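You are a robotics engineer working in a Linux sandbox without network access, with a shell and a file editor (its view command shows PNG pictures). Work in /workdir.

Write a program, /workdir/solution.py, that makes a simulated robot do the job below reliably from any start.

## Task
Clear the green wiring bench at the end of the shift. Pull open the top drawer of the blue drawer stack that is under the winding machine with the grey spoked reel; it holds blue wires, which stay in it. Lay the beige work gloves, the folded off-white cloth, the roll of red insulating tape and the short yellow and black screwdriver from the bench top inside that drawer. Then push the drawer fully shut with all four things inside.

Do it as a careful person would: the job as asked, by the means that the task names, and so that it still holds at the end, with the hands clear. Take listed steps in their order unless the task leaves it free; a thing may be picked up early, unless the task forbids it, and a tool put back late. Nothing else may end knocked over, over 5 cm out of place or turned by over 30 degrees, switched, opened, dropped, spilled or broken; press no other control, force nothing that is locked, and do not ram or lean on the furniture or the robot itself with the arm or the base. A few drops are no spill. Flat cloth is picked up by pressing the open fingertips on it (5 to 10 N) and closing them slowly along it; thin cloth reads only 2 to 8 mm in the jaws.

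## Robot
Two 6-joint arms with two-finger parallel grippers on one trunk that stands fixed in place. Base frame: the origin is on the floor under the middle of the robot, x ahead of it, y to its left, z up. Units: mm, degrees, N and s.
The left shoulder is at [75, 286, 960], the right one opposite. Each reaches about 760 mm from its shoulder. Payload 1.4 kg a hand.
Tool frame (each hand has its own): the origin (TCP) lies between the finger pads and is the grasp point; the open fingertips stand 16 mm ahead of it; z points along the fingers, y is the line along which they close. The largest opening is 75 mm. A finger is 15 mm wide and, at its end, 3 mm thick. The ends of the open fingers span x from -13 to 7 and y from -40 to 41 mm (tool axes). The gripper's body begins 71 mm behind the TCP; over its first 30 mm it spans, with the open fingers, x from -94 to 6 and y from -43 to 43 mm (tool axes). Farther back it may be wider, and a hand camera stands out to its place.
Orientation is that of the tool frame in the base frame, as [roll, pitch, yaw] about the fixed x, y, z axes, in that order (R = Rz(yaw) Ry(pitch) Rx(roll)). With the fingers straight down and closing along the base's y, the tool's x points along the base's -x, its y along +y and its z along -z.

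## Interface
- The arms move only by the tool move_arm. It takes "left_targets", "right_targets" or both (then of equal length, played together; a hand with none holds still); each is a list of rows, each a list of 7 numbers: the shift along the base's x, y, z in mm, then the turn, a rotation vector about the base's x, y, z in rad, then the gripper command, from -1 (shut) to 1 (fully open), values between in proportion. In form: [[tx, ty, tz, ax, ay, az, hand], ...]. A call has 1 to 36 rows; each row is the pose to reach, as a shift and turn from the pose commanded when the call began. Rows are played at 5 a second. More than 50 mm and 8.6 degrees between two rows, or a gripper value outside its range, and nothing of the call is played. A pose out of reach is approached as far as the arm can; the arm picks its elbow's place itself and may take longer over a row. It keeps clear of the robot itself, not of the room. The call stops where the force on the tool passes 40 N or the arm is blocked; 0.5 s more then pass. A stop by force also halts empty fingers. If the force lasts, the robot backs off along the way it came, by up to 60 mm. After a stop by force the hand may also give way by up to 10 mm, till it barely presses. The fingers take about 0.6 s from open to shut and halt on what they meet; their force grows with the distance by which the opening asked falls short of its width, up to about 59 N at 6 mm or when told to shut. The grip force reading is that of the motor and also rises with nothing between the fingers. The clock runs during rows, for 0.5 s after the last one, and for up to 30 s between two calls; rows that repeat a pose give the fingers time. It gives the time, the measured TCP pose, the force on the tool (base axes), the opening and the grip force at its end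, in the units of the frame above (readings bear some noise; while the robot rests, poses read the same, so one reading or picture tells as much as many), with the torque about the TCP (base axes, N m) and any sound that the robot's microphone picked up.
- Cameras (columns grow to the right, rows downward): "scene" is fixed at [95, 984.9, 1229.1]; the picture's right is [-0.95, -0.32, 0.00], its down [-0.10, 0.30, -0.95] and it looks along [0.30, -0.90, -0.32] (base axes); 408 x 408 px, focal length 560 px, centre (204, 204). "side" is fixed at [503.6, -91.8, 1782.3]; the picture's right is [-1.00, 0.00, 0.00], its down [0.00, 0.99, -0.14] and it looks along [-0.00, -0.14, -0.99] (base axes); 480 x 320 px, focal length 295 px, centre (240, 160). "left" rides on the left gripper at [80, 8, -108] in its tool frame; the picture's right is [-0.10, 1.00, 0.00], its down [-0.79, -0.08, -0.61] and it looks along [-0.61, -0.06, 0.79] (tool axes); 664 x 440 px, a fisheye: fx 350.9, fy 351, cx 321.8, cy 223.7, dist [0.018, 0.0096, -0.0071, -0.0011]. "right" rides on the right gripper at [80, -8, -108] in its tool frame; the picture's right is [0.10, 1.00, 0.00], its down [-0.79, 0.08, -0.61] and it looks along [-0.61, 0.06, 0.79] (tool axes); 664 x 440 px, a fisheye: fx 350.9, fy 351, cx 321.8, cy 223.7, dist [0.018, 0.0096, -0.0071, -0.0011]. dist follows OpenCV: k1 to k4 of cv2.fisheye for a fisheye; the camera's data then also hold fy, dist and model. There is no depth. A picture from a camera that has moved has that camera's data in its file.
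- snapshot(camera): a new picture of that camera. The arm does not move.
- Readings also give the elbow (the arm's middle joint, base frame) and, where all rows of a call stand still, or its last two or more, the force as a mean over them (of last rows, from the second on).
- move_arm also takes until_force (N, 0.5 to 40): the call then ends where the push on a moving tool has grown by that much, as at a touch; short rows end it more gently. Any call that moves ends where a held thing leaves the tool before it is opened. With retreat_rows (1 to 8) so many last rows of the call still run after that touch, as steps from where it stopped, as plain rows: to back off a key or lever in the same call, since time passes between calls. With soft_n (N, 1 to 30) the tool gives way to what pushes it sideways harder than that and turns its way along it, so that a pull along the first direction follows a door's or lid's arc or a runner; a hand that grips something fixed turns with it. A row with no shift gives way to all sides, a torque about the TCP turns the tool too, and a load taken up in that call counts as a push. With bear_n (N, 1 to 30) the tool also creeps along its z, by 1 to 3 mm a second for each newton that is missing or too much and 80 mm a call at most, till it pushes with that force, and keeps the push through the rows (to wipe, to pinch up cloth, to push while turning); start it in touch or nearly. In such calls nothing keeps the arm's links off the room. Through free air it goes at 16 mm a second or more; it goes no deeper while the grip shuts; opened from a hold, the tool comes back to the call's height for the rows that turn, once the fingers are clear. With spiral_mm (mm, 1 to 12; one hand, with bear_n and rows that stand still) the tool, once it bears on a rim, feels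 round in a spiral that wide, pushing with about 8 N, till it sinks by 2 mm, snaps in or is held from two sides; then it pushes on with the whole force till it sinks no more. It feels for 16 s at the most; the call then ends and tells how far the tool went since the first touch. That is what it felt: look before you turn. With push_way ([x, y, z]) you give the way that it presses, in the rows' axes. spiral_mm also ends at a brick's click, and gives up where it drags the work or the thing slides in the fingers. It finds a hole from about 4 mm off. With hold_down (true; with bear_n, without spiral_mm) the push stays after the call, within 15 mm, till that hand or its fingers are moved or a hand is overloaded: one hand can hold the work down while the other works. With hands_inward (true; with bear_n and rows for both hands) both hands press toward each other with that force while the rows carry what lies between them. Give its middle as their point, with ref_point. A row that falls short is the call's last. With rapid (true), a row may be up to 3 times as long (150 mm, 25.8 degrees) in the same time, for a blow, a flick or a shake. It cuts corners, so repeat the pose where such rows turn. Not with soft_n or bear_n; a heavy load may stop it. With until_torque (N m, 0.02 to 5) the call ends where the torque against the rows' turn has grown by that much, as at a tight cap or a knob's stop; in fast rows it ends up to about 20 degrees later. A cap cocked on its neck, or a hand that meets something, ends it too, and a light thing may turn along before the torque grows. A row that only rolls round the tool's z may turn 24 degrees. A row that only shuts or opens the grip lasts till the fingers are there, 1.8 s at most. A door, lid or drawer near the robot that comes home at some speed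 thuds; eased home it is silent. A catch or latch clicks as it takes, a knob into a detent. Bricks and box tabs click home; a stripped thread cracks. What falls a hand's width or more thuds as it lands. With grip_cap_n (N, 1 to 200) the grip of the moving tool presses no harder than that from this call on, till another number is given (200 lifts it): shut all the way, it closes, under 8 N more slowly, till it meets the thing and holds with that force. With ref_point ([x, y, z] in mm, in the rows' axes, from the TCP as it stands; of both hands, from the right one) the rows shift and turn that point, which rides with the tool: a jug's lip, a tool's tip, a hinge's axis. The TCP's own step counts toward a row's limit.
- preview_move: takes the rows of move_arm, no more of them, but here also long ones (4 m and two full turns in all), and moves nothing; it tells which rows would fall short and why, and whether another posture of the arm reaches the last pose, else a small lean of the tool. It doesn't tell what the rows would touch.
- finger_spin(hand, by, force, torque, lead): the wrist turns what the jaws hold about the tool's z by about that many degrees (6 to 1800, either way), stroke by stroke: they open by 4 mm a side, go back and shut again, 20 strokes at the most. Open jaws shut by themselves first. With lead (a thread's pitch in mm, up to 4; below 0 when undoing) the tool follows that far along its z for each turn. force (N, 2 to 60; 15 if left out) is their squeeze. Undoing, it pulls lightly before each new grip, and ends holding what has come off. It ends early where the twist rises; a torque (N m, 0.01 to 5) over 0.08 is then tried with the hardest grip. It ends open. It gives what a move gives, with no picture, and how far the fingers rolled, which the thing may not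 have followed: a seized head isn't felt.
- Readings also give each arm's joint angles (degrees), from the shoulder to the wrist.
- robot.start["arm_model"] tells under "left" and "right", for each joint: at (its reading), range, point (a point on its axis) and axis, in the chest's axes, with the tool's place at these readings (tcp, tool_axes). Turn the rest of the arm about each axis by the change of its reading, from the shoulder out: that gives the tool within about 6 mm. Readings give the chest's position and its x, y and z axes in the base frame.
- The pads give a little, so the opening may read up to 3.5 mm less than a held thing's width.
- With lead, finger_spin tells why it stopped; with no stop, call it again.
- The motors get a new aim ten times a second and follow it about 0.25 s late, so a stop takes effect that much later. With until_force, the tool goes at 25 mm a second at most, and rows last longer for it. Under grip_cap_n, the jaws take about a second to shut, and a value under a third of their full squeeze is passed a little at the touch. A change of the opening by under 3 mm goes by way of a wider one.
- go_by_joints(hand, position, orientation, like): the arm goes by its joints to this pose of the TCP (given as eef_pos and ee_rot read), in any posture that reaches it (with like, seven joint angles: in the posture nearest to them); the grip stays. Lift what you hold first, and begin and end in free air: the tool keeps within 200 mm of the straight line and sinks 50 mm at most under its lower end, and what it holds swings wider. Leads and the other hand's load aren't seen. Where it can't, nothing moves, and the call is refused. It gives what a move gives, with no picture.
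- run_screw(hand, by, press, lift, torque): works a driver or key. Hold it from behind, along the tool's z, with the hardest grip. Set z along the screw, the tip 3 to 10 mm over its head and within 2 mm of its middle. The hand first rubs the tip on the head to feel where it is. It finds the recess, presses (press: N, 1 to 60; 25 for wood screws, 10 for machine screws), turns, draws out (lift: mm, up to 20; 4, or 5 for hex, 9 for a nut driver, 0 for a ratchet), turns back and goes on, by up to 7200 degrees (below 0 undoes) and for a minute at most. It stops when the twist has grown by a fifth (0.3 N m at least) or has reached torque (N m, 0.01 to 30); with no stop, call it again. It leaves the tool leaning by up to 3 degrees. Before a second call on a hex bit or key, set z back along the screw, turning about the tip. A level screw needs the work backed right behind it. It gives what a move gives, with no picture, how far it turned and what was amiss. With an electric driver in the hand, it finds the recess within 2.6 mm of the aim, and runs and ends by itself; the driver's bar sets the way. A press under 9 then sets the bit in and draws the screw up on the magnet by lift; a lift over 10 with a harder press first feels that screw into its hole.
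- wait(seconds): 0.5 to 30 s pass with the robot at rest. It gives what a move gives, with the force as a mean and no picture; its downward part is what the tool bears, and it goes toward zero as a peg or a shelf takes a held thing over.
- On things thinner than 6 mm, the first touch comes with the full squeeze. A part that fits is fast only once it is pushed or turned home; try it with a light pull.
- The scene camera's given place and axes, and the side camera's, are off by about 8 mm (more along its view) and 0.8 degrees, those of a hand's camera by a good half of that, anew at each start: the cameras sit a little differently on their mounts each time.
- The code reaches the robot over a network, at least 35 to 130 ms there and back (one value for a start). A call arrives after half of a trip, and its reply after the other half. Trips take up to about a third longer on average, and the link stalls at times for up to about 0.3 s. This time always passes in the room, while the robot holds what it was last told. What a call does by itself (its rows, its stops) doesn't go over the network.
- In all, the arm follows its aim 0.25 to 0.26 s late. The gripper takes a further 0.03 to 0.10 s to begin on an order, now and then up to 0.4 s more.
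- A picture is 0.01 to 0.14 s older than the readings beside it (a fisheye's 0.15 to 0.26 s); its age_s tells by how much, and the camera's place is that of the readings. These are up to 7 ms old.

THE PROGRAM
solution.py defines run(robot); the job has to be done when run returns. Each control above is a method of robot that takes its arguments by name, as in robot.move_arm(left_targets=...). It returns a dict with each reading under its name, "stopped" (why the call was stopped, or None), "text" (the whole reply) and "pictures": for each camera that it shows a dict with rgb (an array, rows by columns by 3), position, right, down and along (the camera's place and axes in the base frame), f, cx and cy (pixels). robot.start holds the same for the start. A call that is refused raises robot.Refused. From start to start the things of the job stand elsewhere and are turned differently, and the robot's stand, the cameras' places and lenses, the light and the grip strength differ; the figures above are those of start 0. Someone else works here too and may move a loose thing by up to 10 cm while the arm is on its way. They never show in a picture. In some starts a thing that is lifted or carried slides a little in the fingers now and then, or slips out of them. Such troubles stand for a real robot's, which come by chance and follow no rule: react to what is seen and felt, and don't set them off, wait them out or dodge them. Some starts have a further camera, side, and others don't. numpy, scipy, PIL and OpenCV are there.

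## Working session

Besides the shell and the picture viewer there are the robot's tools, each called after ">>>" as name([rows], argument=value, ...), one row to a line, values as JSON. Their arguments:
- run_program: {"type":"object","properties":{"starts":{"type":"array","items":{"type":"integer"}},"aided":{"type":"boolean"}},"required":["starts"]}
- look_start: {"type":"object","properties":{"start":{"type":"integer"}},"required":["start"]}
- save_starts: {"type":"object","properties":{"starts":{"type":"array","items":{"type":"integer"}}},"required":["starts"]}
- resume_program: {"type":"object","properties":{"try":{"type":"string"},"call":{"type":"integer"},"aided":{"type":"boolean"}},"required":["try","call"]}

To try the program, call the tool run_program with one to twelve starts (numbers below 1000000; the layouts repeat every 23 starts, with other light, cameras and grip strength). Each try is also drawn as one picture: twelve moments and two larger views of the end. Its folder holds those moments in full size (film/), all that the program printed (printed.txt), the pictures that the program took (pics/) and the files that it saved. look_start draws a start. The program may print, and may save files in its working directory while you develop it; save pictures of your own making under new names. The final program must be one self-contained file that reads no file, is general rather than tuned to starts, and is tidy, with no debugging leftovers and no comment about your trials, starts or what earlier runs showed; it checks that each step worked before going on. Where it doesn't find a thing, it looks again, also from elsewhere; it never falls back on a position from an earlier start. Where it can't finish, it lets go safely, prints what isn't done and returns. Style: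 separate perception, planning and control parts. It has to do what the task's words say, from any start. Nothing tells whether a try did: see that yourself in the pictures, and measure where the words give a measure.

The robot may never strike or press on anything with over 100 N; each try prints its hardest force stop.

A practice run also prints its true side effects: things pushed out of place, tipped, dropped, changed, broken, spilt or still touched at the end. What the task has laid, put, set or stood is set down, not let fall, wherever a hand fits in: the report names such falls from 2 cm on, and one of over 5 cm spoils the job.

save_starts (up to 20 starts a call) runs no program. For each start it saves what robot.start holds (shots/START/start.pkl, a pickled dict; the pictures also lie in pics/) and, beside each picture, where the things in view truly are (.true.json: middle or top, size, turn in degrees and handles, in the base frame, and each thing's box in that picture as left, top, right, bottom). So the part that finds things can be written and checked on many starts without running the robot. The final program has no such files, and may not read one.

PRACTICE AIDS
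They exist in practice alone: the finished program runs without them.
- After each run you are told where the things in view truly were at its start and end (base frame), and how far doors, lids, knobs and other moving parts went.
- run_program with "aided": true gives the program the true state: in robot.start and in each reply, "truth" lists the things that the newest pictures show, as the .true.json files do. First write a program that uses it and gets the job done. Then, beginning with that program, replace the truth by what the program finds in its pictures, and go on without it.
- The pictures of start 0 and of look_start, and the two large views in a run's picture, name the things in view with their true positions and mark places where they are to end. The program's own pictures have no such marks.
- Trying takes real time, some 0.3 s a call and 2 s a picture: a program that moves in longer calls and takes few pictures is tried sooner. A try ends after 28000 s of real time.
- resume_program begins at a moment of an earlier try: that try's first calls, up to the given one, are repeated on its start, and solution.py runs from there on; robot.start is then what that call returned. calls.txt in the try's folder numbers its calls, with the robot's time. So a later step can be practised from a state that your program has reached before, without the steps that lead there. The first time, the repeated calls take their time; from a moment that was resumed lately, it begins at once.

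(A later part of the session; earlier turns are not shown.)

```bash
cd /workdir && cat src/c_plan.py src/c2_moves.py
```

```text
# =============================================================================
# Planning: the arms and the room
# =============================================================================

class Arm:
    """Closed-form kinematics of one arm in the bench frame, for many postures at once.

    A posture holds: the heading of the arm's plane, the slope of the upper arm,
    the bends of elbow and wrist, the wrist's swing out of the plane, the roll.
    """

    def __init__(self, start, side, base):
        model = start["arm_model"][side]
        chest = base @ Pose(np.array(start["chest position"]), np.array(start["chest axes"]).T)
        moving = [i for i, axis in enumerate(model["axis"]) if np.any(axis)]
        points = chest.out(np.array(model["point"])[moving])
        axes = unit(np.array(model["axis"])[moving] @ chest.R.T)
        tool = chest @ Pose(np.array(model["tcp"]), np.array(model["tool_axes"]).T)
        centre = points[5] + axes[5] * ((points[4] - points[5]) @ axes[5])
        self.ahead = bearing(base.R[:, 0])
        self.foot = np.array([*points[0][:2], points[1][2]])
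        self.offset = np.linalg.norm(points[1] - self.foot)
        self.links = np.linalg.norm(np.diff([*points[1:4], centre], axis=0), axis=1)
        self.centre = tool.into(centre)
        now = self.posture(tool)
        frames = self.frames(now)
        own_axes = [UP, -frames["across"], frames["across"], frames["across"], frames["swing"], tool.R[:, 2]]
        signs = np.sign(np.sum(axes * own_axes, axis=1))
        play = np.array(model["range"])[moving] - np.array(model["at"])[moving, None]
        self.limits = np.sort(now[:, None] + np.radians(play) * signs[:, None], axis=1)

    def frames(self, q):
        """Joint points and tool pose of postures q."""
        q = np.asarray(q, float)
        out = heading(q[..., 0] + self.ahead)
        across = np.cross(UP, out)
        slopes = q[..., 1:2] - np.cumsum(np.concatenate([0 * q[..., :1], q[..., 2:4]], -1), -1)
        ways = np.cos(slopes)[..., None] * out[..., None, :] + np.sin(slopes)[..., None] * UP
        shoulder = self.foot + self.offset * out
        chain = shoulder[..., None, :] + np.cumsum(ways * self.links[:, None], -2)
        swing = np.cross(ways[..., 2, :], across)
        z = np.cos(q[..., 4:5]) * ways[..., 2, :] + np.sin(q[..., 4:5]) * across
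        x = -np.cos(q[..., 5:]) * swing - np.sin(q[..., 5:]) * np.cross(z, swing)
        R = np.stack([x, np.cross(z, x), z], -1)
        return dict(shoulder=shoulder, elbow=chain[..., 0, :], wrist=chain[..., 1, :], centre=chain[..., 2, :],
                    across=across, swing=swing, p=chain[..., 2, :] - R @ self.centre, R=R)

    def pose(self, q):
        frames = self.frames(q)
        return Pose(frames["p"], frames["R"])

    def postures(self, p, R):
        """Postures for tool poses, and the spare reach (below 0: too far)."""
        centre = p + R @ self.centre - self.foot
        out = heading(bearing(centre))
        across = np.cross(UP, out)
        x, z = np.broadcast_to(R[..., 0], centre.shape), np.broadcast_to(R[..., 2], centre.shape)
        sideways = np.clip(np.sum(z * across, -1), -1, 1)
        way = unit(z - sideways[..., None] * across)
        wrist = centre - self.links[2] * way - self.offset * out
        r, h = np.sum(wrist * out, -1), wrist[..., 2]
        upper, fore = self.links[:2]
        bend = np.arccos(np.clip((r * r + h * h - upper ** 2 - fore ** 2) / (2 * upper * fore), -1, 1))
        slope = np.arctan2(h, r) + np.arctan2(fore * np.sin(bend), upper + fore * np.cos(bend))
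        pitch = wrap(slope - bend - np.arctan2(way[..., 2], np.sum(way * out, -1)))
        swing = np.cross(way, across)
        roll = np.arctan2(-np.sum(x * np.cross(z, swing), -1), -np.sum(x * swing, -1))
        q = np.stack([wrap(bearing(centre) - self.ahead), slope, bend, pitch, np.arcsin(sideways), roll], -1)
        return q, upper + fore - np.hypot(r, h)

    def posture(self, pose):
        return self.postures(pose.p, pose.R)[0]

    def joint_room(self, q):
        """The least angle to a joint's end; the straight elbow does not count as one."""
        room = np.minimum(q - self.limits[:, 0], self.limits[:, 1] - q)
        room[..., 2] = self.limits[2, 1] - q[..., 2]
        return room.min(-1)

    def distance(self, points):
        """Level distance from the arm's first axis."""
        return np.linalg.norm((points - self.foot)[..., :2], axis=-1)

    def balls(self, q, opening=FULL_OPENING, load=NO_LOAD):
        """Balls (x, y, z, radius) that cover the arm, what hangs in the hand, and the hand."""
        f = self.frames(q)
        rise = np.cross(unit(f["wrist"] - f["elbow"]), f["across"])
        parts = [(f["shoulder"] + k * (f["elbow"] - f["shoulder"]), 48) for k in (0.5, 0.75, 1)]
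        parts += [(f["elbow"] + k * (f["wrist"] - f["elbow"]) + 45 * (1 - k) ** 0.5 * rise, 42)
                  for k in (0.15, 0.4, 0.6, 0.8, 1)]
        parts += [(f["centre"], 42), (f["centre"] + 40 * f["swing"], 38)]
        parts += [(f["p"] + ball[:3], ball[3]) for ball in load]
        parts += [(f["p"] + f["R"] @ ball[:3], ball[3]) for ball in hand_balls(opening)]
        return np.stack([np.concatenate([c, np.full_like(c[..., :1], r)], -1) for c, r in parts], -2)


def hand_balls(opening):
    """Balls in the tool frame that cover gripper and camera; the six of the fingers' ends come last."""
    body = [(x, y, -84, 14) for x in (-82, -44, -6) for y in (-31, 0, 31)]
    body += [(-44, 0, -120, 38), (88, 0, -116, 22), (50, 0, -118, 12), (15, 0, -120, 12)]
    finger = [(-70, 12, -68, 11), (-40, 14, -60, 14), (-8, 14, -60, 14), (-22, 9, -38, 12),
              (-4, 9, -32, 10), (-4, 5, -10, 8), (-2, 2, 12, 4)]
    return np.array(body + [(x, side * (opening / 2 + y), z, r) for x, y, z, r in finger for side in (-1, 1)], float)


def signed_distance(beyond):
    return np.linalg.norm(np.maximum(beyond, 0), axis=-1) + np.minimum(beyond.max(-1), 0)


def box_distance(points, box):
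    return signed_distance(np.maximum(np.array(box[0::2]) - points, points - np.array(box[1::2])))


def reel_distance(points, reel):
    x, z, radius, back, front = reel
    return signed_distance(np.stack([np.hypot(points[..., 0] - x, points[..., 2] - z) - radius,
                                     np.maximum(back - points[..., 1], points[..., 1] - front)], -1))


@dataclass
class Room:
    """What an arm has to keep clear of."""
    base: Pose                  # the robot's base frame
    drawn: float                # how far the drawer is out; may be one value for each posture
    things: list                # boxes round the loose things
    other_arm: np.ndarray       # balls

    def gaps(self, balls):
        """For each ball, the gap to the nearest obstacle."""
        points = balls[..., :3]
        in_drawer = points - np.asarray(self.drawn)[..., None, None] * OUT
        in_base = self.base.into(points)
        gaps = [box_distance(points, box) for box in FURNITURE + MACHINES + self.things]
        gaps += [reel_distance(points, reel) for reel in REELS]
        gaps += [box_distance(in_drawer, box) for box in DRAWER]
        gaps += [box_distance(in_base, box) for box in TRUNK]
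        gaps += [np.linalg.norm(points - ball[:3], axis=-1) - ball[3] for ball in self.other_arm]
        return np.min(gaps, 0) - balls[..., 3]

    def clearance(self, arm, q, opening, load=NO_LOAD, tips_back=np.zeros(3)):
        """For each posture, the least gap to the room and from the hand to its own upper arm.

        Fingers that are meant to touch are judged as if they stood tips_back away.
        """
        balls = arm.balls(q, opening, load)
        balls[..., -6:, :3] += tips_back
        upper, hand = balls[..., :3, None, :], balls[..., None, 10:, :]
        own = np.linalg.norm(upper[..., :3] - hand[..., :3], axis=-1) - upper[..., 3] - hand[..., 3]
        gaps = self.gaps(balls)
        gaps[..., -6:] *= 2             # the fingertips' place is known best
        gaps[..., :10] -= 5             # that of the arm's links least
        return np.minimum(gaps.min(-1), own.min((-1, -2)) + 15)


def travel(a, b):
    return np.linalg.norm((b - a) * JOINT_WEIGHTS, axis=-1)


def between(a, b, step=15.0):
    return np.linspace(a, b, int(travel(a, b) / step) + 2)


def find_route(room, arm, start, goal, opening, load, margin=35.0):
    """Postures that lead from start to goal through free air, or None."""
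    ends = np.array([start, goal])
    end_gaps = room.clearance(arm, ends, opening, load)

    def free(q):
        near_ends = end_gaps - 3 + 0.1 * travel(q[:, None], ends)
        return room.clearance(arm, q, opening, load) >= np.minimum(margin, near_ends.min(1))

    def linked(a, b):
        return free(between(a, b)).all()

    if linked(start, goal):
        return [start, goal]
    raised = [arm.posture(arm.pose(q).shifted(height * UP)) for height in (80, 160, 240) for q in ends]
    rng = np.random.default_rng(0)
    for spread in (50, 100, 200, 320):
        nodes = start + rng.random((240, 1)) * (goal - start)
        nodes = nodes + rng.normal(size=nodes.shape) * spread / JOINT_WEIGHTS * [1, 1, 1, 0.6, 0.25, 0.3]
        nodes = np.vstack([raised, nodes])
        nodes = nodes[(arm.joint_room(nodes) > 0.1) & (nodes[:, 2] > 0.35)]
        nodes = nodes[free(nodes)]
        nodes = nodes[np.argsort(travel(start, nodes) + travel(nodes, goal))][:40]
        firsts, lasts = [], []
        for node in nodes:
            from_start, to_goal = linked(start, node), linked(node, goal)
            if from_start and to_goal:
                return [start, node, goal]
            firsts += [node] * int(from_start)
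            lasts += [node] * int(to_goal)
        pairs = sorted(itertools.product(firsts, lasts),
                       key=lambda n: travel(start, n[0]) + travel(*n) + travel(n[1], goal))
        for first, last in pairs[:40]:
            if linked(first, last):
                return [start, first, last, goal]
    return find_route(room, arm, start, goal, opening, load, margin - 12) if margin > 20 else None


# =============================================================================
# Planning: the moves of the job
# =============================================================================

HOVER = 35.0        # how far over a thing the last look at it is taken
# How to drag each thing: how far from its middle the fingers may press, the penalty for that,
# the height they press at, and the distance from the arm within which it can be grasped.
FETCHES = {"tape": ((0, 8, 16, 24), (0, 1, 3, 5), 12, 590), "screwdriver": ((-42, -35), (0, 2), 2, 590),
           "cloth": ((25, 35, 45, 53), (0, 0.3, 1, 2), 6, 620)}
SHUNNED = {"gloves": 0.5, "cloth": 0.8, "wires": 1.0, "tape": 3.0, "screwdriver": 3.0}      # as ground for others


@dataclass
class Plan:
    """Key poses of the tool for one move."""
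    poses: list
    cost: float


def shortfall(value, wanted):
    return np.maximum(1 - value / wanted, 0) ** 2


def cheapest(room, arm, points, axes, cost, opening, tips_back, load=NO_LOAD, least_gap=8.0):
    """The best of many candidates that the arm can do, or None.

    points and axes hold a list of key poses; each has a value for every candidate.
    """
    p = np.stack([np.broadcast_to(point, (len(cost), 3)) for point in points], 1)
    R = np.stack([np.broadcast_to(one, (len(cost), 3, 3)) for one in axes], 1)
    q, spare = arm.postures(p, R)
    spare, joints = spare.min(1), arm.joint_room(q).min(1)
    cost = cost + 4 * shortfall(joints, 0.35) + 3 * shortfall(spare, 25)
    order = np.array([i for i in np.argsort(cost) if joints[i] > 0.05 and spare[i] > 6], int)
    best = None
    for first in range(0, len(order), 60):
        some = order[first:first + 60]
        if best and cost[some[0]] > best.cost:
            break
        gaps = room.clearance(arm, q[some], opening, load, tips_back).min(1)
        total = np.where(gaps >= least_gap, cost[some] + 8 * shortfall(gaps, 35), np.inf)
        if total.min() < (best.cost if best else np.inf):
            i = some[np.argmin(total)]
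            best = Plan([Pose(*pose) for pose in zip(p[i], R[i])], total.min())
    return best


def sideways(swing, tilt, flip):
    """Orientations that point into the bench and close across a bar that runs along it."""
    way = np.stack([np.sin(swing), -np.cos(swing) * np.cos(tilt), -np.cos(swing) * np.sin(tilt)], -1)
    return tool_axes(way, flip[:, None] * np.cross(way, ALONG))


def tips_over(point, axes, height):
    """TCP positions that put the fingers' ends over a point, their lowest corner at a height."""
    corner = 10 * np.abs(axes[..., 2, 0])
    return point * [1, 1, 0] + (height + corner)[..., None] * UP - axes @ TIP


def plan_drawer(room, arm, goal):
    """Key poses at the handle: before it, on it from where it is until it is out by goal, and before it again."""
    x, swing, tilt, more, flip = grid((-35, 0, 35), degrees(-45, 45, 15), degrees(10, 59, 7),
                                      degrees(0, 50, 10), (-1, 1))
    stations = room.drawn + np.array([0, 0, 0.25, 0.5, 0.75, 1, 1]) * (goal - room.drawn)
    axes = [sideways(swing, tilt + more * y / max(*stations, PULLS[-1]), flip) for y in stations]
    points = [x[:, None] * ALONG + y * OUT + HANDLE * UP for y in stations]
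    for end in (0, -1):
        points[end] = points[end] - np.interp(stations[end], (0, 200), (55, 40)) * axes[end][..., 2]
    cost = 1.5 * swing ** 2 + (x / 70) ** 2 + 3 * (tilt - 0.4) ** 2 + more ** 2
    return cheapest(replace(room, drawn=stations), arm, points, axes, cost, 20, 0 * UP)


def handle_opening(pose):
    """The steeper the tool, the less room its inner finger has behind the handle."""
    return float(np.interp(-pose.R[2, 2], (0.7, 0.92), (56, 36)))


def overhang(gloves):
    """The point near the middle of the gloves where they stand out farthest toward the bench's edge."""
    points = trace(np.vstack([gloves.outline, gloves.outline[:1]]))
    points = points[np.abs(points[:, 0] - gloves.middle[0]) < 17]
    return points[np.argmax(points[:, 1])]


def plan_gloves(room, arm, gloves, wires):
    """Key poses that take the gloves by their overhang and lay them at the drawer's back.

    They are: before the gloves, on them, lifted, carried along, carried out,
    hanging on the floor, laid down, drawn back from under them, and clear.
    """
    swing, tilt, flip, carry, steep, place = grid(degrees(-30, 30, 10), degrees(2, 11, 3), (-1, 1),
                                                  degrees(5, 45, 10), degrees(42, 58, 8), (25, 40))
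    askew = wrap(bearing(gloves.axis), np.pi)
    level = sideways(swing, tilt, flip)
    carried, hanging = (sideways(swing - askew, slope, flip) for slope in (carry, steep))
    on = np.array([overhang(gloves)[0], EDGE + 18, TOP + 13])
    x = (place + (on - gloves.middle) @ heading(askew))[:, None] * ALONG
    high = -10 * OUT + (TOP + 175) * UP
    y = np.clip(wires[2] - 105, 18, 50)
    down = x + [0, y + 30, 653]
    points = [on - 45 * level[..., 2], on, on[0] * ALONG + high, x + high, x + [0, 85, 930], x + [0, y, 750],
              down, down + 20 * OUT - 10 * hanging[..., 2], down + 20 * OUT - 60 * hanging[..., 2] + 110 * UP]
    axes = [level, level, sideways(swing, (tilt + carry) / 2, flip), carried] + [hanging] * 5
    cost = 3 * swing ** 2 + 20 * (tilt - 0.09) ** 2 + carry ** 2 + 2 * (steep - 0.73) + (40 - place) / 50
    return cheapest(room, arm, points, axes, cost, 62, 14 * OUT)


def from_above(on, axes, back):
    """TCP positions on the way to some: where the camera has them in view, just over them, and on them."""
    return [on + HOVER * UP - back[:, None] * axes[..., 2], on + HOVER * UP, on]


def plan_grasp(room, arm, thing):
    """Key poses that lead round a small thing from above; the fingers close across it, if it is long."""
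    long = thing.shape.symmetry > 0
    azimuths = bearing(thing.axis) + np.array([0, np.pi]) if long else degrees(0, 350, 10)
    azimuth, tilt, side, back = grid(azimuths, degrees(-35, 35, 5), degrees(-15, 15, 5) if long else [0], (70, 120))
    axes = turn(side[:, None] * heading(azimuth)) @ leaning(azimuth, tilt)
    opening = grasp_opening(thing)
    on = tips_over(thing.middle + 7 * axes[..., 2], axes, TOP + opening / 2 * np.abs(axes[:, 2, 1]))
    cost = 3 * (np.abs(tilt) - 0.3) ** 2 + 40 * side ** 2 - back / 100 + 1.2
    return cheapest(room, arm, from_above(on, axes, back), [axes] * 3, cost, opening, 13 * UP)


def grasp_opening(thing):
    return min(np.ptp(thing.shape.corners[:, 1]) + 24, FULL_OPENING)


def plan_pinch(room, arm, cloth):
    """Key poses that lead on to an edge of the cloth from above, with the outer finger a little lower."""
    side, along, tilt, flip, back = grid(range(4), (-25, -12, 0, 12, 25), degrees(-30, 30, 7.5), (-1, 1), (70, 120))
    first, second = cloth.outline[side.astype(int)], cloth.outline[side.astype(int) - 1]
    edge = unit(second - first)
    outward = np.cross(UP, edge)
    way = edge * np.sin(tilt)[:, None] - UP * np.cos(tilt)[:, None] - 0.09 * outward
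    axes = tool_axes(way, flip[:, None] * outward)
    on = tips_over((first + second) / 2 + along[:, None] * edge - 11 * outward, axes, TOP + 3)
    cost = 4 * tilt ** 2 + (along / 35) ** 2 + 1.5 * (1 - outward[:, 1]) - back / 100 + 1.2
    return cheapest(room, arm, from_above(on, axes, back), [axes] * 3, cost, FULL_OPENING, 10 * UP)


def plan_drag(room, arm, thing, spots, penalties, shifts):
    """Key poses that set the shut fingers on one of some spots and slide a thing by one of some shifts."""
    sweeps = thing.outline + 5 * UP + np.linspace(0, 1, 7)[:, None, None, None] * shifts[:, None]
    gaps = np.min([box_distance(sweeps, box) for box in MACHINES + room.things], 0).min(-1)
    shifts = shifts[np.all(gaps >= np.minimum(gaps[0] - 1, 4), 0)]
    if not len(shifts):
        return None
    shifts = shifts[np.argsort(np.linalg.norm(shifts, axis=1))[:6]]
    spot, shift, aside, tilt, roll = grid(range(len(spots)), range(len(shifts)), degrees(-20, 20, 10),
                                          degrees(15, 60, 5), np.radians([-105, -90, -75, 0, 75, 90, 105]))
    spots, penalties, shifts = spots[spot.astype(int)], penalties[spot.astype(int)], shifts[shift.astype(int)]
    axes = leaning(bearing(spots - arm.foot) + aside, tilt, roll)
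    on = tips_over(spots, axes, spots[:, 2])
    cost = 3 * tilt ** 2 + penalties + np.linalg.norm(shifts, axis=1) / 60
    points = from_above(on, axes, np.full(len(on), 100)) + [on + shifts, on + shifts + 60 * UP]
    return cheapest(room, arm, points, [axes] * 5, cost, 0, 10 * UP, least_gap=4)


def plan_fetch(room, arm, name, thing):
    """A drag that brings a thing that is too far for a grasp toward the arm."""
    offsets, penalties, height, reach = FETCHES[name]
    spots = thing.middle + np.outer(offsets, unit((arm.foot - thing.middle) * [1, 1, 0])) + height * UP
    shifts = level_grid((-240, 240, -40, 240), 0, 20).reshape(-1, 3)
    near = arm.distance(thing.middle + shifts) < min(reach, arm.distance(thing.middle) - 30)
    shifts = shifts[near & (thing.middle[1] + shifts[:, 1] < EDGE - 40)]
    return plan_drag(room, arm, thing, spots, np.array(penalties), shifts)


def plan_nudge(room, arm, gloves):
    """A drag that makes the gloves stand out over the bench's edge."""
    shifts = np.outer((0, -30, 30), ALONG) + (EDGE + 19 - overhang(gloves)[1]) * OUT
    return plan_drag(room, arm, gloves, gloves.middle + 24 * UP[None], np.zeros(1), shifts)


def crowding(spots, radius, laid):
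    """How much a disc at each spot would lie on what is in the drawer."""
    return sum(SHUNNED[name] * np.clip(1 - box_distance(spots, (*box[:4], 0, 2 * TOP)) / radius, 0, 1.5)
               for name, box in laid.items())


def plan_set_down(room, arm, grip, outline, laid):
    """Key poses over and on a free spot of the drawer for a thing that was gripped at the pose grip.

    outline is the thing's, from the TCP.
    """
    x, y, spin, lean = grid(np.arange(-150, 151, 15), np.arange(30, room.drawn - 90, 15),
                            degrees(0, 345, 15), degrees(-16, 16, 16))
    on = np.stack([x, y, grip.p[2] - TOP + FLOOR + 20 * np.abs(lean)], -1)
    spins = turn(spin[:, None] * UP)
    fingers = np.outer((-30, 0, 30), grip.R[:, 1])
    spots = on[:, None] + np.vstack([outline[::2], fingers]) @ np.swapaxes(spins, 1, 2)
    margin = -box_distance(spots, open_floor(room.drawn)).max(1)
    crowded = crowding(spots, 20, laid)
    cost = 2 * crowded.mean(1) + crowded.max(1) + 20 * shortfall(margin, 22) + 12 * lean ** 2
    axes = spins @ grip.R @ turn(lean[:, None] * OUT)
    return cheapest(room, arm, [on + (TOP + 55 - FLOOR) * UP, on], [axes] * 2, cost, FULL_OPENING, 10 * UP)


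def plan_spread(room, arm, grip, laid):
    """Key poses that lay the hanging cloth flat: high, its end on the ground, half way, and down."""
    x, y, angle, flip, tilt, more = grid(np.arange(-130, 111, 15), np.arange(50, room.drawn - 120, 25),
                                         degrees(0, 330, 30), (-1, 1), degrees(0, 40, 5), degrees(0, 15, 15))
    middle, forward = np.stack([x, y, np.full_like(x, FLOOR + 26)], -1), heading(angle)
    upper, lower = (tool_axes(leaning(bearing(middle - arm.foot), slope)[..., 2], flip[:, None] * forward)
                    for slope in (tilt + more, tilt))
    end = middle - forward * HANG / 2
    points = [middle + (HANG + 139) * UP, end + HANG * UP,
              end + 0.6 * HANG * (forward + UP), end + 0.9 * HANG * forward + 25 * UP]
    cost = crowding(middle, 70, {name: box for name, box in laid.items() if name != "gloves"})
    if "gloves" in laid:    # on them it leaves most of the floor free
        cost += np.linalg.norm((middle - box_middle(laid["gloves"]))[:, :2], axis=1) / 40
    cost += 2 * (np.sum(lower[..., 2] * forward, 1) + 0.26) ** 2 + more + 0.5 * np.sin(2 * angle) ** 2
    cost += 5 * (upper[:, 2, 0] - grip.R[2, 0]) ** 2
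    return cheapest(room, arm, points, [upper, upper, lower, lower], cost, 40, 10 * UP)


def plan_passage(room, arm, start, goal, point, opening, load):
    """A pose at a point that lies well on the way between two postures."""
    azimuth, tilt, roll = grid(degrees(0, 330, 30), degrees(0, 45, 15), degrees(0, 345, 15))
    axes = leaning(azimuth, tilt, roll)
    q = arm.postures(point, axes)[0]
    return cheapest(room, arm, [point], [axes], (travel(start, q) + travel(q, goal)) / 60, opening, 0 * UP, load)


def clear_of_fingers(rays):
    """Whether some directions from a hand's camera, in tool axes, show in its picture past the open fingers."""
    pitch, aside = np.arctan2(-rays[..., 0], rays[..., 2]), np.abs(rays[..., 1])
    return (pitch > 0.08) & (aside < 0.68) & ((pitch < 0.52) | (aside < 0.18) & (pitch < 0.95))


def plan_view(room, arm, area, height, near, used=()):
    """A pose close to the posture near from which the hand's camera sees a level area, away from used places."""
    targets = np.stack(grid(np.linspace(*area[:2], 6), np.linspace(*area[2:4], 5), [height + 5]), -1)
    azimuth, tilt, distance, roll = grid(degrees(0, 330, 30), degrees(5, 53, 16), (260, 330, 400, 480),
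                                         degrees(0, 345, 15))
    sights = leaning(azimuth, tilt, roll)
    eyes = targets.mean(0) - distance[:, None] * sights[..., 2]
    axes = sights @ turn(0.32 * OUT)
    points = eyes - axes @ CAMERA
    seen = clear_of_fingers(unit(targets - eyes[:, None]) @ axes)
    seen &= ~hidden(targets + 0 * eyes[:, None], eyes[:, None], bench_solids(room.drawn))
    cost = 10 * (1 - seen.mean(1)) + 2 * tilt ** 2 + distance / 400 + travel(near, arm.postures(points, axes)[0]) / 500
    cost += sum(10 * shortfall(np.linalg.norm(points - place, axis=1), 200) for place in used)
    return cheapest(room, arm, [points], [axes], cost, FULL_OPENING, 0 * UP, least_gap=25)
```

```bash
cd /workdir && cat lg.sh mk.sh sub.py fake.py f.sed && sh lg.sh 012_start4 1,400 "" 200 | cut -c1-190 | head -150
```

```text
# lg.sh RUN [from,to] [all]
d=$(ls -d runs/$1* | tail -1); f=$d/log.txt; [ -f $f ] || f=$d/printed.txt
if [ -n "$3" ]; then cat -n $f; else cat -n $f | grep -v "^ *[0-9]*.  #"; fi | awk -v r="${2:-1,99999}" 'BEGIN{split(r,a,",")} $1>=a[1]&&$1<=a[2]' | sed 's/\t/ /; s/  */ /g; s/\. / /g; s/\.\]/]/g; s/\[ /[/g' | cut -c1-${4:-170}
cat src/a_head.py src/a2_model.py src/b1_picture.py src/b2_bench.py src/b3_things.py src/b4_eyes.py src/c_plan.py src/c2_moves.py src/d_control.py src/e_job.py $1 > solution.py
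def sub(f,a,b,n=0):
    f='/workdir/src/'+f+'.py'; s=open(f).read(); assert a in s,(f,a); open(f,'w').write(s.replace(a,b) if not n else s.replace(a,b,n))
def cut(f,a,b,new):
    f='/workdir/src/'+f+'.py'; s=open(f).read(); i=s.index(a); j=s.index(b,i+1) if b else len(s); open(f,'w').write(s[:i]+new+s[j:])
"""kinematic stand-in for the robot and the cameras, to try the planning offline"""
import sys,pickle,copy,types,os
os.system('sh mk.sh src/x_dev.py; cp solution.py /tmp/fake_sol.py') if len(sys.argv)<4 else 0
exec(open('/tmp/fake_sol.py').read())
from tab import truth
class Fake:
    class Refused(Exception): pass
    def __init__(s,n):
        s.start=pickle.load(open(f'shots/{n}/start.pkl','rb')); s.start['truth']=list(truth(n).values())
        s.r={k:v for k,v in s.start.items() if k.startswith(('left_','right_','clock'))}; s.r['stopped']=None
    def move_arm(s,**k):
        side='left' if 'left_targets' in k else 'right'; rows=np.array(k[side+'_targets'])
        assert len(rows)<=36 and np.linalg.norm(np.diff(np.vstack([np.zeros(7),rows])[:,:3],axis=0),axis=1).max()<=50
        Rs=Rotation.from_rotvec(np.vstack([np.zeros(7),rows])[:,3:6]); assert (Rs[1:]*Rs[:-1].inv()).magnitude().max()<0.15
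        P=read_tool(s.r,side); row=rows[-1].copy()
        s.r=dict(s.r); s.r[side+'_eef_pos']=P.p+row[:3]; s.r[side+'_ee_rot']=Rotation.from_matrix(turn(row[3:6])@P.R).as_euler('xyz',degrees=True)
        s.r[side+'_opening']=max((row[6]+1)*37.5,W[0]); s.r['clock']+=len(rows)*.2+.5
        return s.r
W=[0]; PL={}; MOD=eval(sys.argv[2]) if len(sys.argv)>2 else {}
Eyes.__init__=lambda s,r:None
def fb(s):
    B=s.robot.base; PL.clear()
    for n in THINGS: PL[n]=tplace(T(s.robot.truth.values(),n),B,n)+MOD.get(n,0)
    return B,s.robot.start
Worker.find_base=fb
Worker.look=lambda s,h,*a:None
def sight(s,p,names):
    for n in names: s.things[n]=Thing(level_pose([*PL[n][:2],TOP],PL[n][2]),SHAPES[n][0])
    return list(names)
Worker.sight=sight
still_there=lambda *a:True
find_in_drawer=lambda p,n,d:(-142,142,d-212,d-106,FLOOR,611)
def press(s,way,free,most,**k):
    d=most-25 if way[2]<-.9 else free+25
    if way[2]<-.9 and s.held: d=most-30
    s.shift(d*way); s.shift(5*way); return 5.0
Hand.press=press
_g=Hand.grip
def grip(s,n,*a,**k): W[0]=np.mean(GRIPS[n]); _g(s,n,*a,**k); W[0]=W[0]
Hand.grip=grip
_l=Hand.let_go
def lg(s,w): W[0]=0; _l(s,w)
Hand.let_go=lg
_sb=Job.search_bench
def sb(s,n):
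    if n in s.things: PL[n][:2]=s.things[n].middle[:2]; print('   now at',PL[n])
    return _sb(s,n)
Job.search_bench=sb
if __name__=='__main__':
    import io
    for n in eval(sys.argv[1]):
        f=io.StringIO(); t0=time.time(); W[0]=0; Job.suspects=set()
        with contextlib.redirect_stdout(f):
            try: spy=Spy(Fake(n)); _run(spy); print('clock %.0f'%spy.last['clock'])
            except Exception as e: print('   ERR',repr(e),traceback.format_exc().splitlines()[-6:-1])
        open(f'/tmp/fake{n}.txt','w').write(f.getvalue())
        L=[l.strip() for l in f.getvalue().splitlines() if not l.startswith(('  #','==','--','base','    grip','   laid'))]
        print(n,'%.0fs'%(time.time()-t0),' | '.join(l.split(' [')[0].replace('plan_','')+(' ['+l.split(' [')[1] if l.startswith(('plan_set','plan_spr','now')) else '') for l in L),flush=True)
s/The bench is cleared and the drawer is shut./OK/; s/\. / /g; s/  */ /g; s/set_down/sd/g; s/drawer/dr/g; s/gloves/gl/g
 1 base [-382.6 432.8 0 ] -45.4 [-390.3 431.3 0 ]
 2 -- open_drawer #0
 3 plan_drawer 0.9 [45 404 729] [24 48 119 20 -41 -16]
 4 plan_drawer 5.8 [7 387 726] [73 20 49 22 -29 11]
 8 look 0 #4 l at [48 48 723] fits [410 162] d [1.3 -1.5 -1.2] [-3.3 4.2 -9 ] sum [1.3 -1.5 -1.2] [-3.3 4.2 -9 ] drawn 0.0 0.0
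 11 look 1 #7 l at [48 44 726] fits [423 161] d [0 -0 -0] [-1.2 -0.9 -0.4] sum [1.3 -1.5 -1.2] [-4.5 3.2 -9.3] drawn 0.0 0.0
 15 grip handle 11.7
 20 look 2 #15 l at [30 409 743] fits [210 227] d [-2.3 1.6 -1 ] [-3.9 -9.1 13.5] sum [-0.9 0.2 -2.2] [-8.4 -5.8 4.1] drawn 369.6 374.1
 21 -- search_drawer wires #15
 24 look 3 #18 l at [85 281 927] fits [177 62] d [-0.9 0.2 -1.6] [-8.7 -0.6 -0.1] sum [-0.9 0.2 -1.6] [-8.7 -0.6 -0.1] drawn 371.0 374.1
 25 in drawer [('wires', np.float64(0.0))] None
 27 look 4 #20 l at [-154 241 911] fits [251 43] d [3.5 -0.3 -2.8] [1.6 5.5 -4.4] sum [3.5 -0.3 -2.8] [1.6 5.5 -4.4] drawn 370.7 374.1
 28 in drawer [('wires', np.float64(240.0))] None
 30 look 5 #22 l at [-14 191 821] fits [133 39] d [2.1 0.6 -3 ] [-6.8 5.9 -0.1] sum [2.1 0.6 -3 ] [-6.8 5.9 -0.1] drawn 371.5 374.1
 31 in drawer [('wires', np.float64(1632.0))] [-116 140 164 267]
 32 -- search_bench gloves #22
 34 look 6 #24 l at [19 147 1030] fits [443 0] d [2.4 -0.8 -2.9] [-2.7 3.4 -7.3] sum [2.4 -0.8 -2.9] [-2.7 3.4 -7.3] drawn 371.5 374.1
 35 sight gloves (-263 -79 -1) e(-5 -7 -1) cloth (-421 -298 -1) e(-1 1 -1) tape (-35 -94 0) e(2 1 0) 
 36 -- search_bench screwdriver #24
 38 look 7 #26 l at [19 149 1046] fits [452 0] d [2.5 -0.9 -2.9] [-1.5 3 -8.7] sum [2.5 -0.9 -2.9] [-1.5 3 -8.7] drawn 371.5 374.1
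 39 sight gloves (-262 -80 -1) e(-4 -7 -1) cloth (-419 -298 1) e(1 1 1) tape (-35 -94 0) e(2 1 0) 
 42 look 8 #29 r at [-493 -24 990] fits [451 0] d [1.8 -1 2.3] [-3.5 -1.3 -0.7] sum [1.8 -1 2.3] [-3.5 -1.3 -0.7] drawn 371.5 374.1
 43 sight gloves (-255 -74 3) e(3 -1 3) cloth (-420 -298 -2) e(1 1 -2) tape (-37 -97 0) e(0 -2 0) screwdriver (-505 -120 123) e(-0 -2 -4) 
 44 == gloves #29 62.4
 45 plan_gloves 1.1 [64 138 809] [-10 48 87 18 -24 -62]
 48 look 9 #32 l at [-119 117 1067] fits [239 39] d [0.4 -1.5 -1.4] [-2.3 1.9 -2.4] sum [0.4 -1.5 -1.4] [-2.3 1.9 -2.4] drawn 374.6 374.1
 49 sight gloves (-263 -70 2) e(-5 3 2) 
 50 plan_gloves 1.0 [61 139 809] [-11 49 89 16 -23 -63]
 53 look 10 #35 l at [-248 35 806] fits [230 0] d [3.5 -4.6 -0.2] [0.5 -0.5 -19.8] sum [3.5 -4.6 -0.2] [0.5 -0.5 -19.8] drawn 374.6 374.1
 54 still True [18 15 17 17 22 20 23 28 28 32 27 32 28 20 18 17 12 14 3 -9 -18 -30 -37]
 62 press [3.8 3.8 3.2 3 9.5] 6.6 [-248.3 -5.9 815.1]
 65 ! #45 87s l n5 d=[0 0 0] p=[-250.2 -1.6 837.1] F=[1.6 10.3 4.5] o=32.7 g=0 stopped in row 1 (left hand): the force on the tool passed its limit at 40 N (the readings
 66 the left arm was stopped: stopped in row 1 (left hand): the force on the tool passed its limit at 40 N (the readings are from after the stop); the commanded pose is now the measured one
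 69 == gloves #47 89.4
 70 plan_gloves 1.0 [61 139 809] [-11 49 89 16 -23 -63]
 73 look 11 #50 l at [-131 118 1068] fits [247 35] d [0.9 -1.2 -1.7] [-3.2 1.3 -3.3] sum [0.9 -1.2 -1.7] [-3.2 1.3 -3.3] drawn 375.1 374.1
 74 sight gloves (-263 -71 3) e(-6 1 3) 
 75 plan_gloves 1.0 [63 139 809] [-11 48 88 17 -24 -62]
 78 look 12 #53 l at [-244 37 813] fits [209 0] d [3.4 -4.5 -0.2] [0.9 -0.8 -19.7] sum [3.4 -4.5 -0.2] [0.9 -0.8 -19.7] drawn 375.1 374.1
 79 still True [20 17 22 13 21 23 25 25 27 30 23 33 38 30 25 13 10 1 2 -3 -24 -37 -38]
 86 ! #60 108s l n1 d=[0 -6.9 -1.3] p=[-248.9 -4.4 835 ] F=[0.9 1 -0.5] o=61.8 g=0 stopped in row 1 (left hand): the force on the tool passed its limit at 40 N (the readings
 87 the left arm was stopped: stopped in row 1 (left hand): the force on the tool passed its limit at 40 N (the readings are from after the stop); the commanded pose is now the measured one
 90 == gloves #62 111.3
 91 plan_gloves 1.0 [63 139 809] [-11 48 88 17 -24 -62]
 93 look 13 #64 l at [-130 116 1064] fits [242 37] d [1 -1.3 -1.7] [-4.2 1.3 -2.3] sum [1 -1.3 -1.7] [-4.2 1.3 -2.3] drawn 376.1 374.1
 94 sight gloves (-265 -73 0) e(-7 -1 0) 
 95 plan_gloves 1.0 [57 139 809] [-12 50 91 14 -20 -64]
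 98 look 14 #67 l at [-246 38 818] fits [205 0] d [3.4 -4.5 -0.3] [1.1 -0.9 -19.4] sum [3.4 -4.5 -0.3] [1.1 -0.9 -19.4] drawn 376.1 374.1
 99 still True [14 20 23 17 18 20 27 28 34 42 38 43 46 44 42 31 32 15 13 12 0 -20 -28]
 106 press [3.1 2.9 2.4 3.2 8.5] 6.1 [-249.5 -6.6 813.3]
 110 grip gloves 28.8
 118 look 15 #84 l at [53 142 809] fits [214 12] d [-1.4 3.8 -2.7] [-4.4 7.1 12.2] sum [2 -0.7 -3 ] [-3.3 6.1 -7.2] drawn 373.1 374.1
 119 in drawer [('gloves', np.float64(19312.0))] [-8 172 -16 112]
 120 laid gloves [-95 170 -30 120] true [44.5 65.8 635 ] tilt 21 [598.0, 673.0]
 121 == cloth #84 153.5
 122 plan_pinch 1.8 [-437 -242 820] [-29 52 77 56 13 -70]
 125 look 16 #87 r at [-459 -238 923] fits [162 43] d [1.3 -1.5 2.3] [-3.2 -4.7 -0.9] sum [1.3 -1.5 2.3] [-3.2 -4.7 -0.9] drawn 369.8 374.1
 126 sight cloth (-420 -301 2) e(1 -2 2) 
 130 look 17 #91 r at [-441 -244 852] fits [113 34] d [0.1 0.1 0 ] [0.7 0.9 -0.8] sum [1.4 -1.4 2.3] [-2.5 -3.9 -1.7] drawn 367.4 374.1
 131 sight cloth (-422 -300 1) e(-2 -1 1) 
 141 press [13.1 12.3 12.5 12.3 15.5 22.1] 9.8 [-441.6 -248.4 821.3]
 144 grip cloth 7.8
 146 plan_spread 2.0 [-11 100 656] [31 22 79 -7 4 75]
 148 look 18 #105 r at [31 99 885] fits [215 0] d [-0.5 1.8 2.1] [-1.4 -4 -5 ] sum [-0.5 1.8 2.1] [-1.4 -4 -5 ] drawn 367.4 374.1
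 154 look 19 #111 r at [23 101 817] fits [106 0] d [0.1 -0 -0.4] [1.5 1.4 -0.7] sum [-0.4 1.8 1.7] [0.2 -2.6 -5.8] drawn 367.4 374.1
 155 in drawer [('cloth', np.float64(17680.0))] [0 168 0 148]
 156 laid cloth [-29 111 30 170] true [44.5 105.4 652 ] top 688.0 open 0.21
 157 == tape #111 211.8
 158 plan_grasp 0.2 [-43 -94 817] [17 30 40 50 -1 2]
 161 look 20 #114 r at [-97 -63 956] fits [197 5] d [0.7 1 2.6] [-6.2 -1.7 -2.6] sum [0.7 1 2.6] [-6.2 -1.7 -2.6] drawn 368.4 374.1
 162 sight tape (-37 -96 0) e(-0 -1 0) 
 165 look 21 #117 r at [-44 -95 850] fits [124 0] d [-0.2 0.2 -0.2] [-0.7 -2.5 -1.2] sum [0.4 1.2 2.5] [-7 -4.2 -3.8] drawn 368.4 374.1
 166 sight tape (-37 -96 0) e(-1 -1 0) 
 176 press [4 8.6 9.5 10.3 13.3 19.9] 9.6 [-40.4 -94.2 816.2]
 179 grip tape 61.2
 181 plan_set_down 1.7 [-105 120 622] [44 18 64 43 -31 88]
 183 look 22 #131 r at [-101 121 878] fits [336 0] d [0.7 2.4 1.8] [-4.2 -0.7 -2.9] sum [0.7 2.4 1.8] [-4.2 -0.7 -2.9] drawn 368.4 374.1
 194 press [8.5 8 7.9 7.6 8.8 12.3 17.1] 9.5 [-105.9 116.2 647.9]
 199 look 23 #146 r at [-110 115 870] fits [398 0] d [-0 -0.1 0 ] [0 -1.1 0.1] sum [0.7 2.3 1.8] [-4.2 -1.8 -2.9] drawn 368.4 374.0
 200 in drawer [('tape', np.float64(0.0))] None
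 201 -- search_drawer tape #146
 203 look 24 #148 r at [-90 11 934] fits [262 28] d [-0 -0.2 1.9] [-0.7 -1.6 1 ] sum [-0 -0.2 1.9] [-0.7 -1.6 1 ] drawn 363.9 374.0
 204 in drawer [('tape', np.float64(2480.0))] [-146 -72 74 150]
 205 laid tape [-136 -74 89 151] true [-112.4 112.4 630 ] tilt 33 [604.0, 655.0]
 206 == screwdriver #148 262.7
 207 plan_grasp 0.1 [-508 -115 817] [-36 77 115 38 6 -23]
 210 look 25 #151 r at [-524 -92 962] fits [228 0] d [0.9 -1.6 2.5] [-0.9 -1.8 -3.1] sum [0.9 -1.6 2.5] [-0.9 -1.8 -3.1] drawn 363.9 374.0
 211 sight screwdriver (-505 -121 125) e(-1 -3 -1) 
 214 look 26 #154 r at [-508 -116 851] fits [151 0] d [0 0.1 -0.2] [0.1 -0.1 -0.4] sum [0.9 -1.5 2.3] [-0.8 -1.9 -3.5] drawn 363.9 374.0
 215 sight screwdriver (-506 -120 125) e(-1 -2 -2) 
 222 press [-0.4 -0.3 0 4.9 11.5] 11.5 [-508.1 -116.8 814.8]
 225 grip screwdriver 34.8
 227 plan_set_down 5.2 [-30 225 626] [46 11 47 40 27 -60]
 229 look 27 #165 r at [-37 210 890] fits [0 100] d [-2.1 0.8 2.4] [-5.2 -8 6.7] sum [-2.1 0.8 2.4] [-5.2 -8 6.7] drawn 369.5 374.0
 242 press [-0.7 -0.3 0.9 3.8 6 8.4 14.6] 10.8 [-21.2 229.2 635.7]
 247 look 28 #182 r at [-30 228 863] fits [0 107] d [-0.7 -0.1 -0.2] [0 -1.4 -0.7] sum [-2.8 0.7 2.2] [-5.2 -9.5 6.1] drawn 370.5 374.0
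 248 in drawer [('screwdriver', np.float64(0.0))] None
 249 -- search_drawer screwdriver #182
 252 look 29 #185 r at [-87 8 929] fits [258 26] d [0 -0 1.6] [1.8 -2.2 1 ] sum [0 -0 1.6] [1.8 -2.2 1 ] drawn 364.0 374.0
 253 in drawer [('screwdriver', np.float64(624.0))] [-44 8 196 268]
 254 laid screwdriver [-61 -4 163 254] true [-31.1 213.5 624 ] tilt 10 [600.0, 649.0]
 255 -- shut_drawer #185
 256 plan_drawer 0.8 [49 46 726] [-13 17 64 -6 -41 -69]
 257 plan_drawer 4.8 [-4 33 719] [43 19 78 -33 -35 -51]
 261 look 30 #189 l at [34 383 727] fits [262 213] d [-0.9 -0.3 -1.7] [-8.5 -11.7 2.2] sum [-0.9 -0.3 -1.7] [-8.5 -11.7 2.2] drawn 364.3 374.0
 264 look 31 #192 l at [45 396 723] fits [193 198] d [-0.2 0.1 -0.1] [-0.9 3.3 -0.2] sum [-1.1 -0.2 -1.8] [-9.5 -8.5 1.9] drawn 368.8 374.0
 268 grip handle 11.7
 285 press [5.3 6.1 6 5.4 9.1 12.6 16.2] 10.8 [27.1 -15.8 707 ]
 289 look 32 #215 l at [47 25 698] fits [444 188] d [2.8 -1.1 0.2] [5.3 12.1 -12.3] sum [1.7 -1.3 -1.6] [-4.2 3.6 -10.4] drawn -1.4 -0.0
 291 The bench is cleared and the drawer is shut.
 292 clock 376.8 calls 216
```

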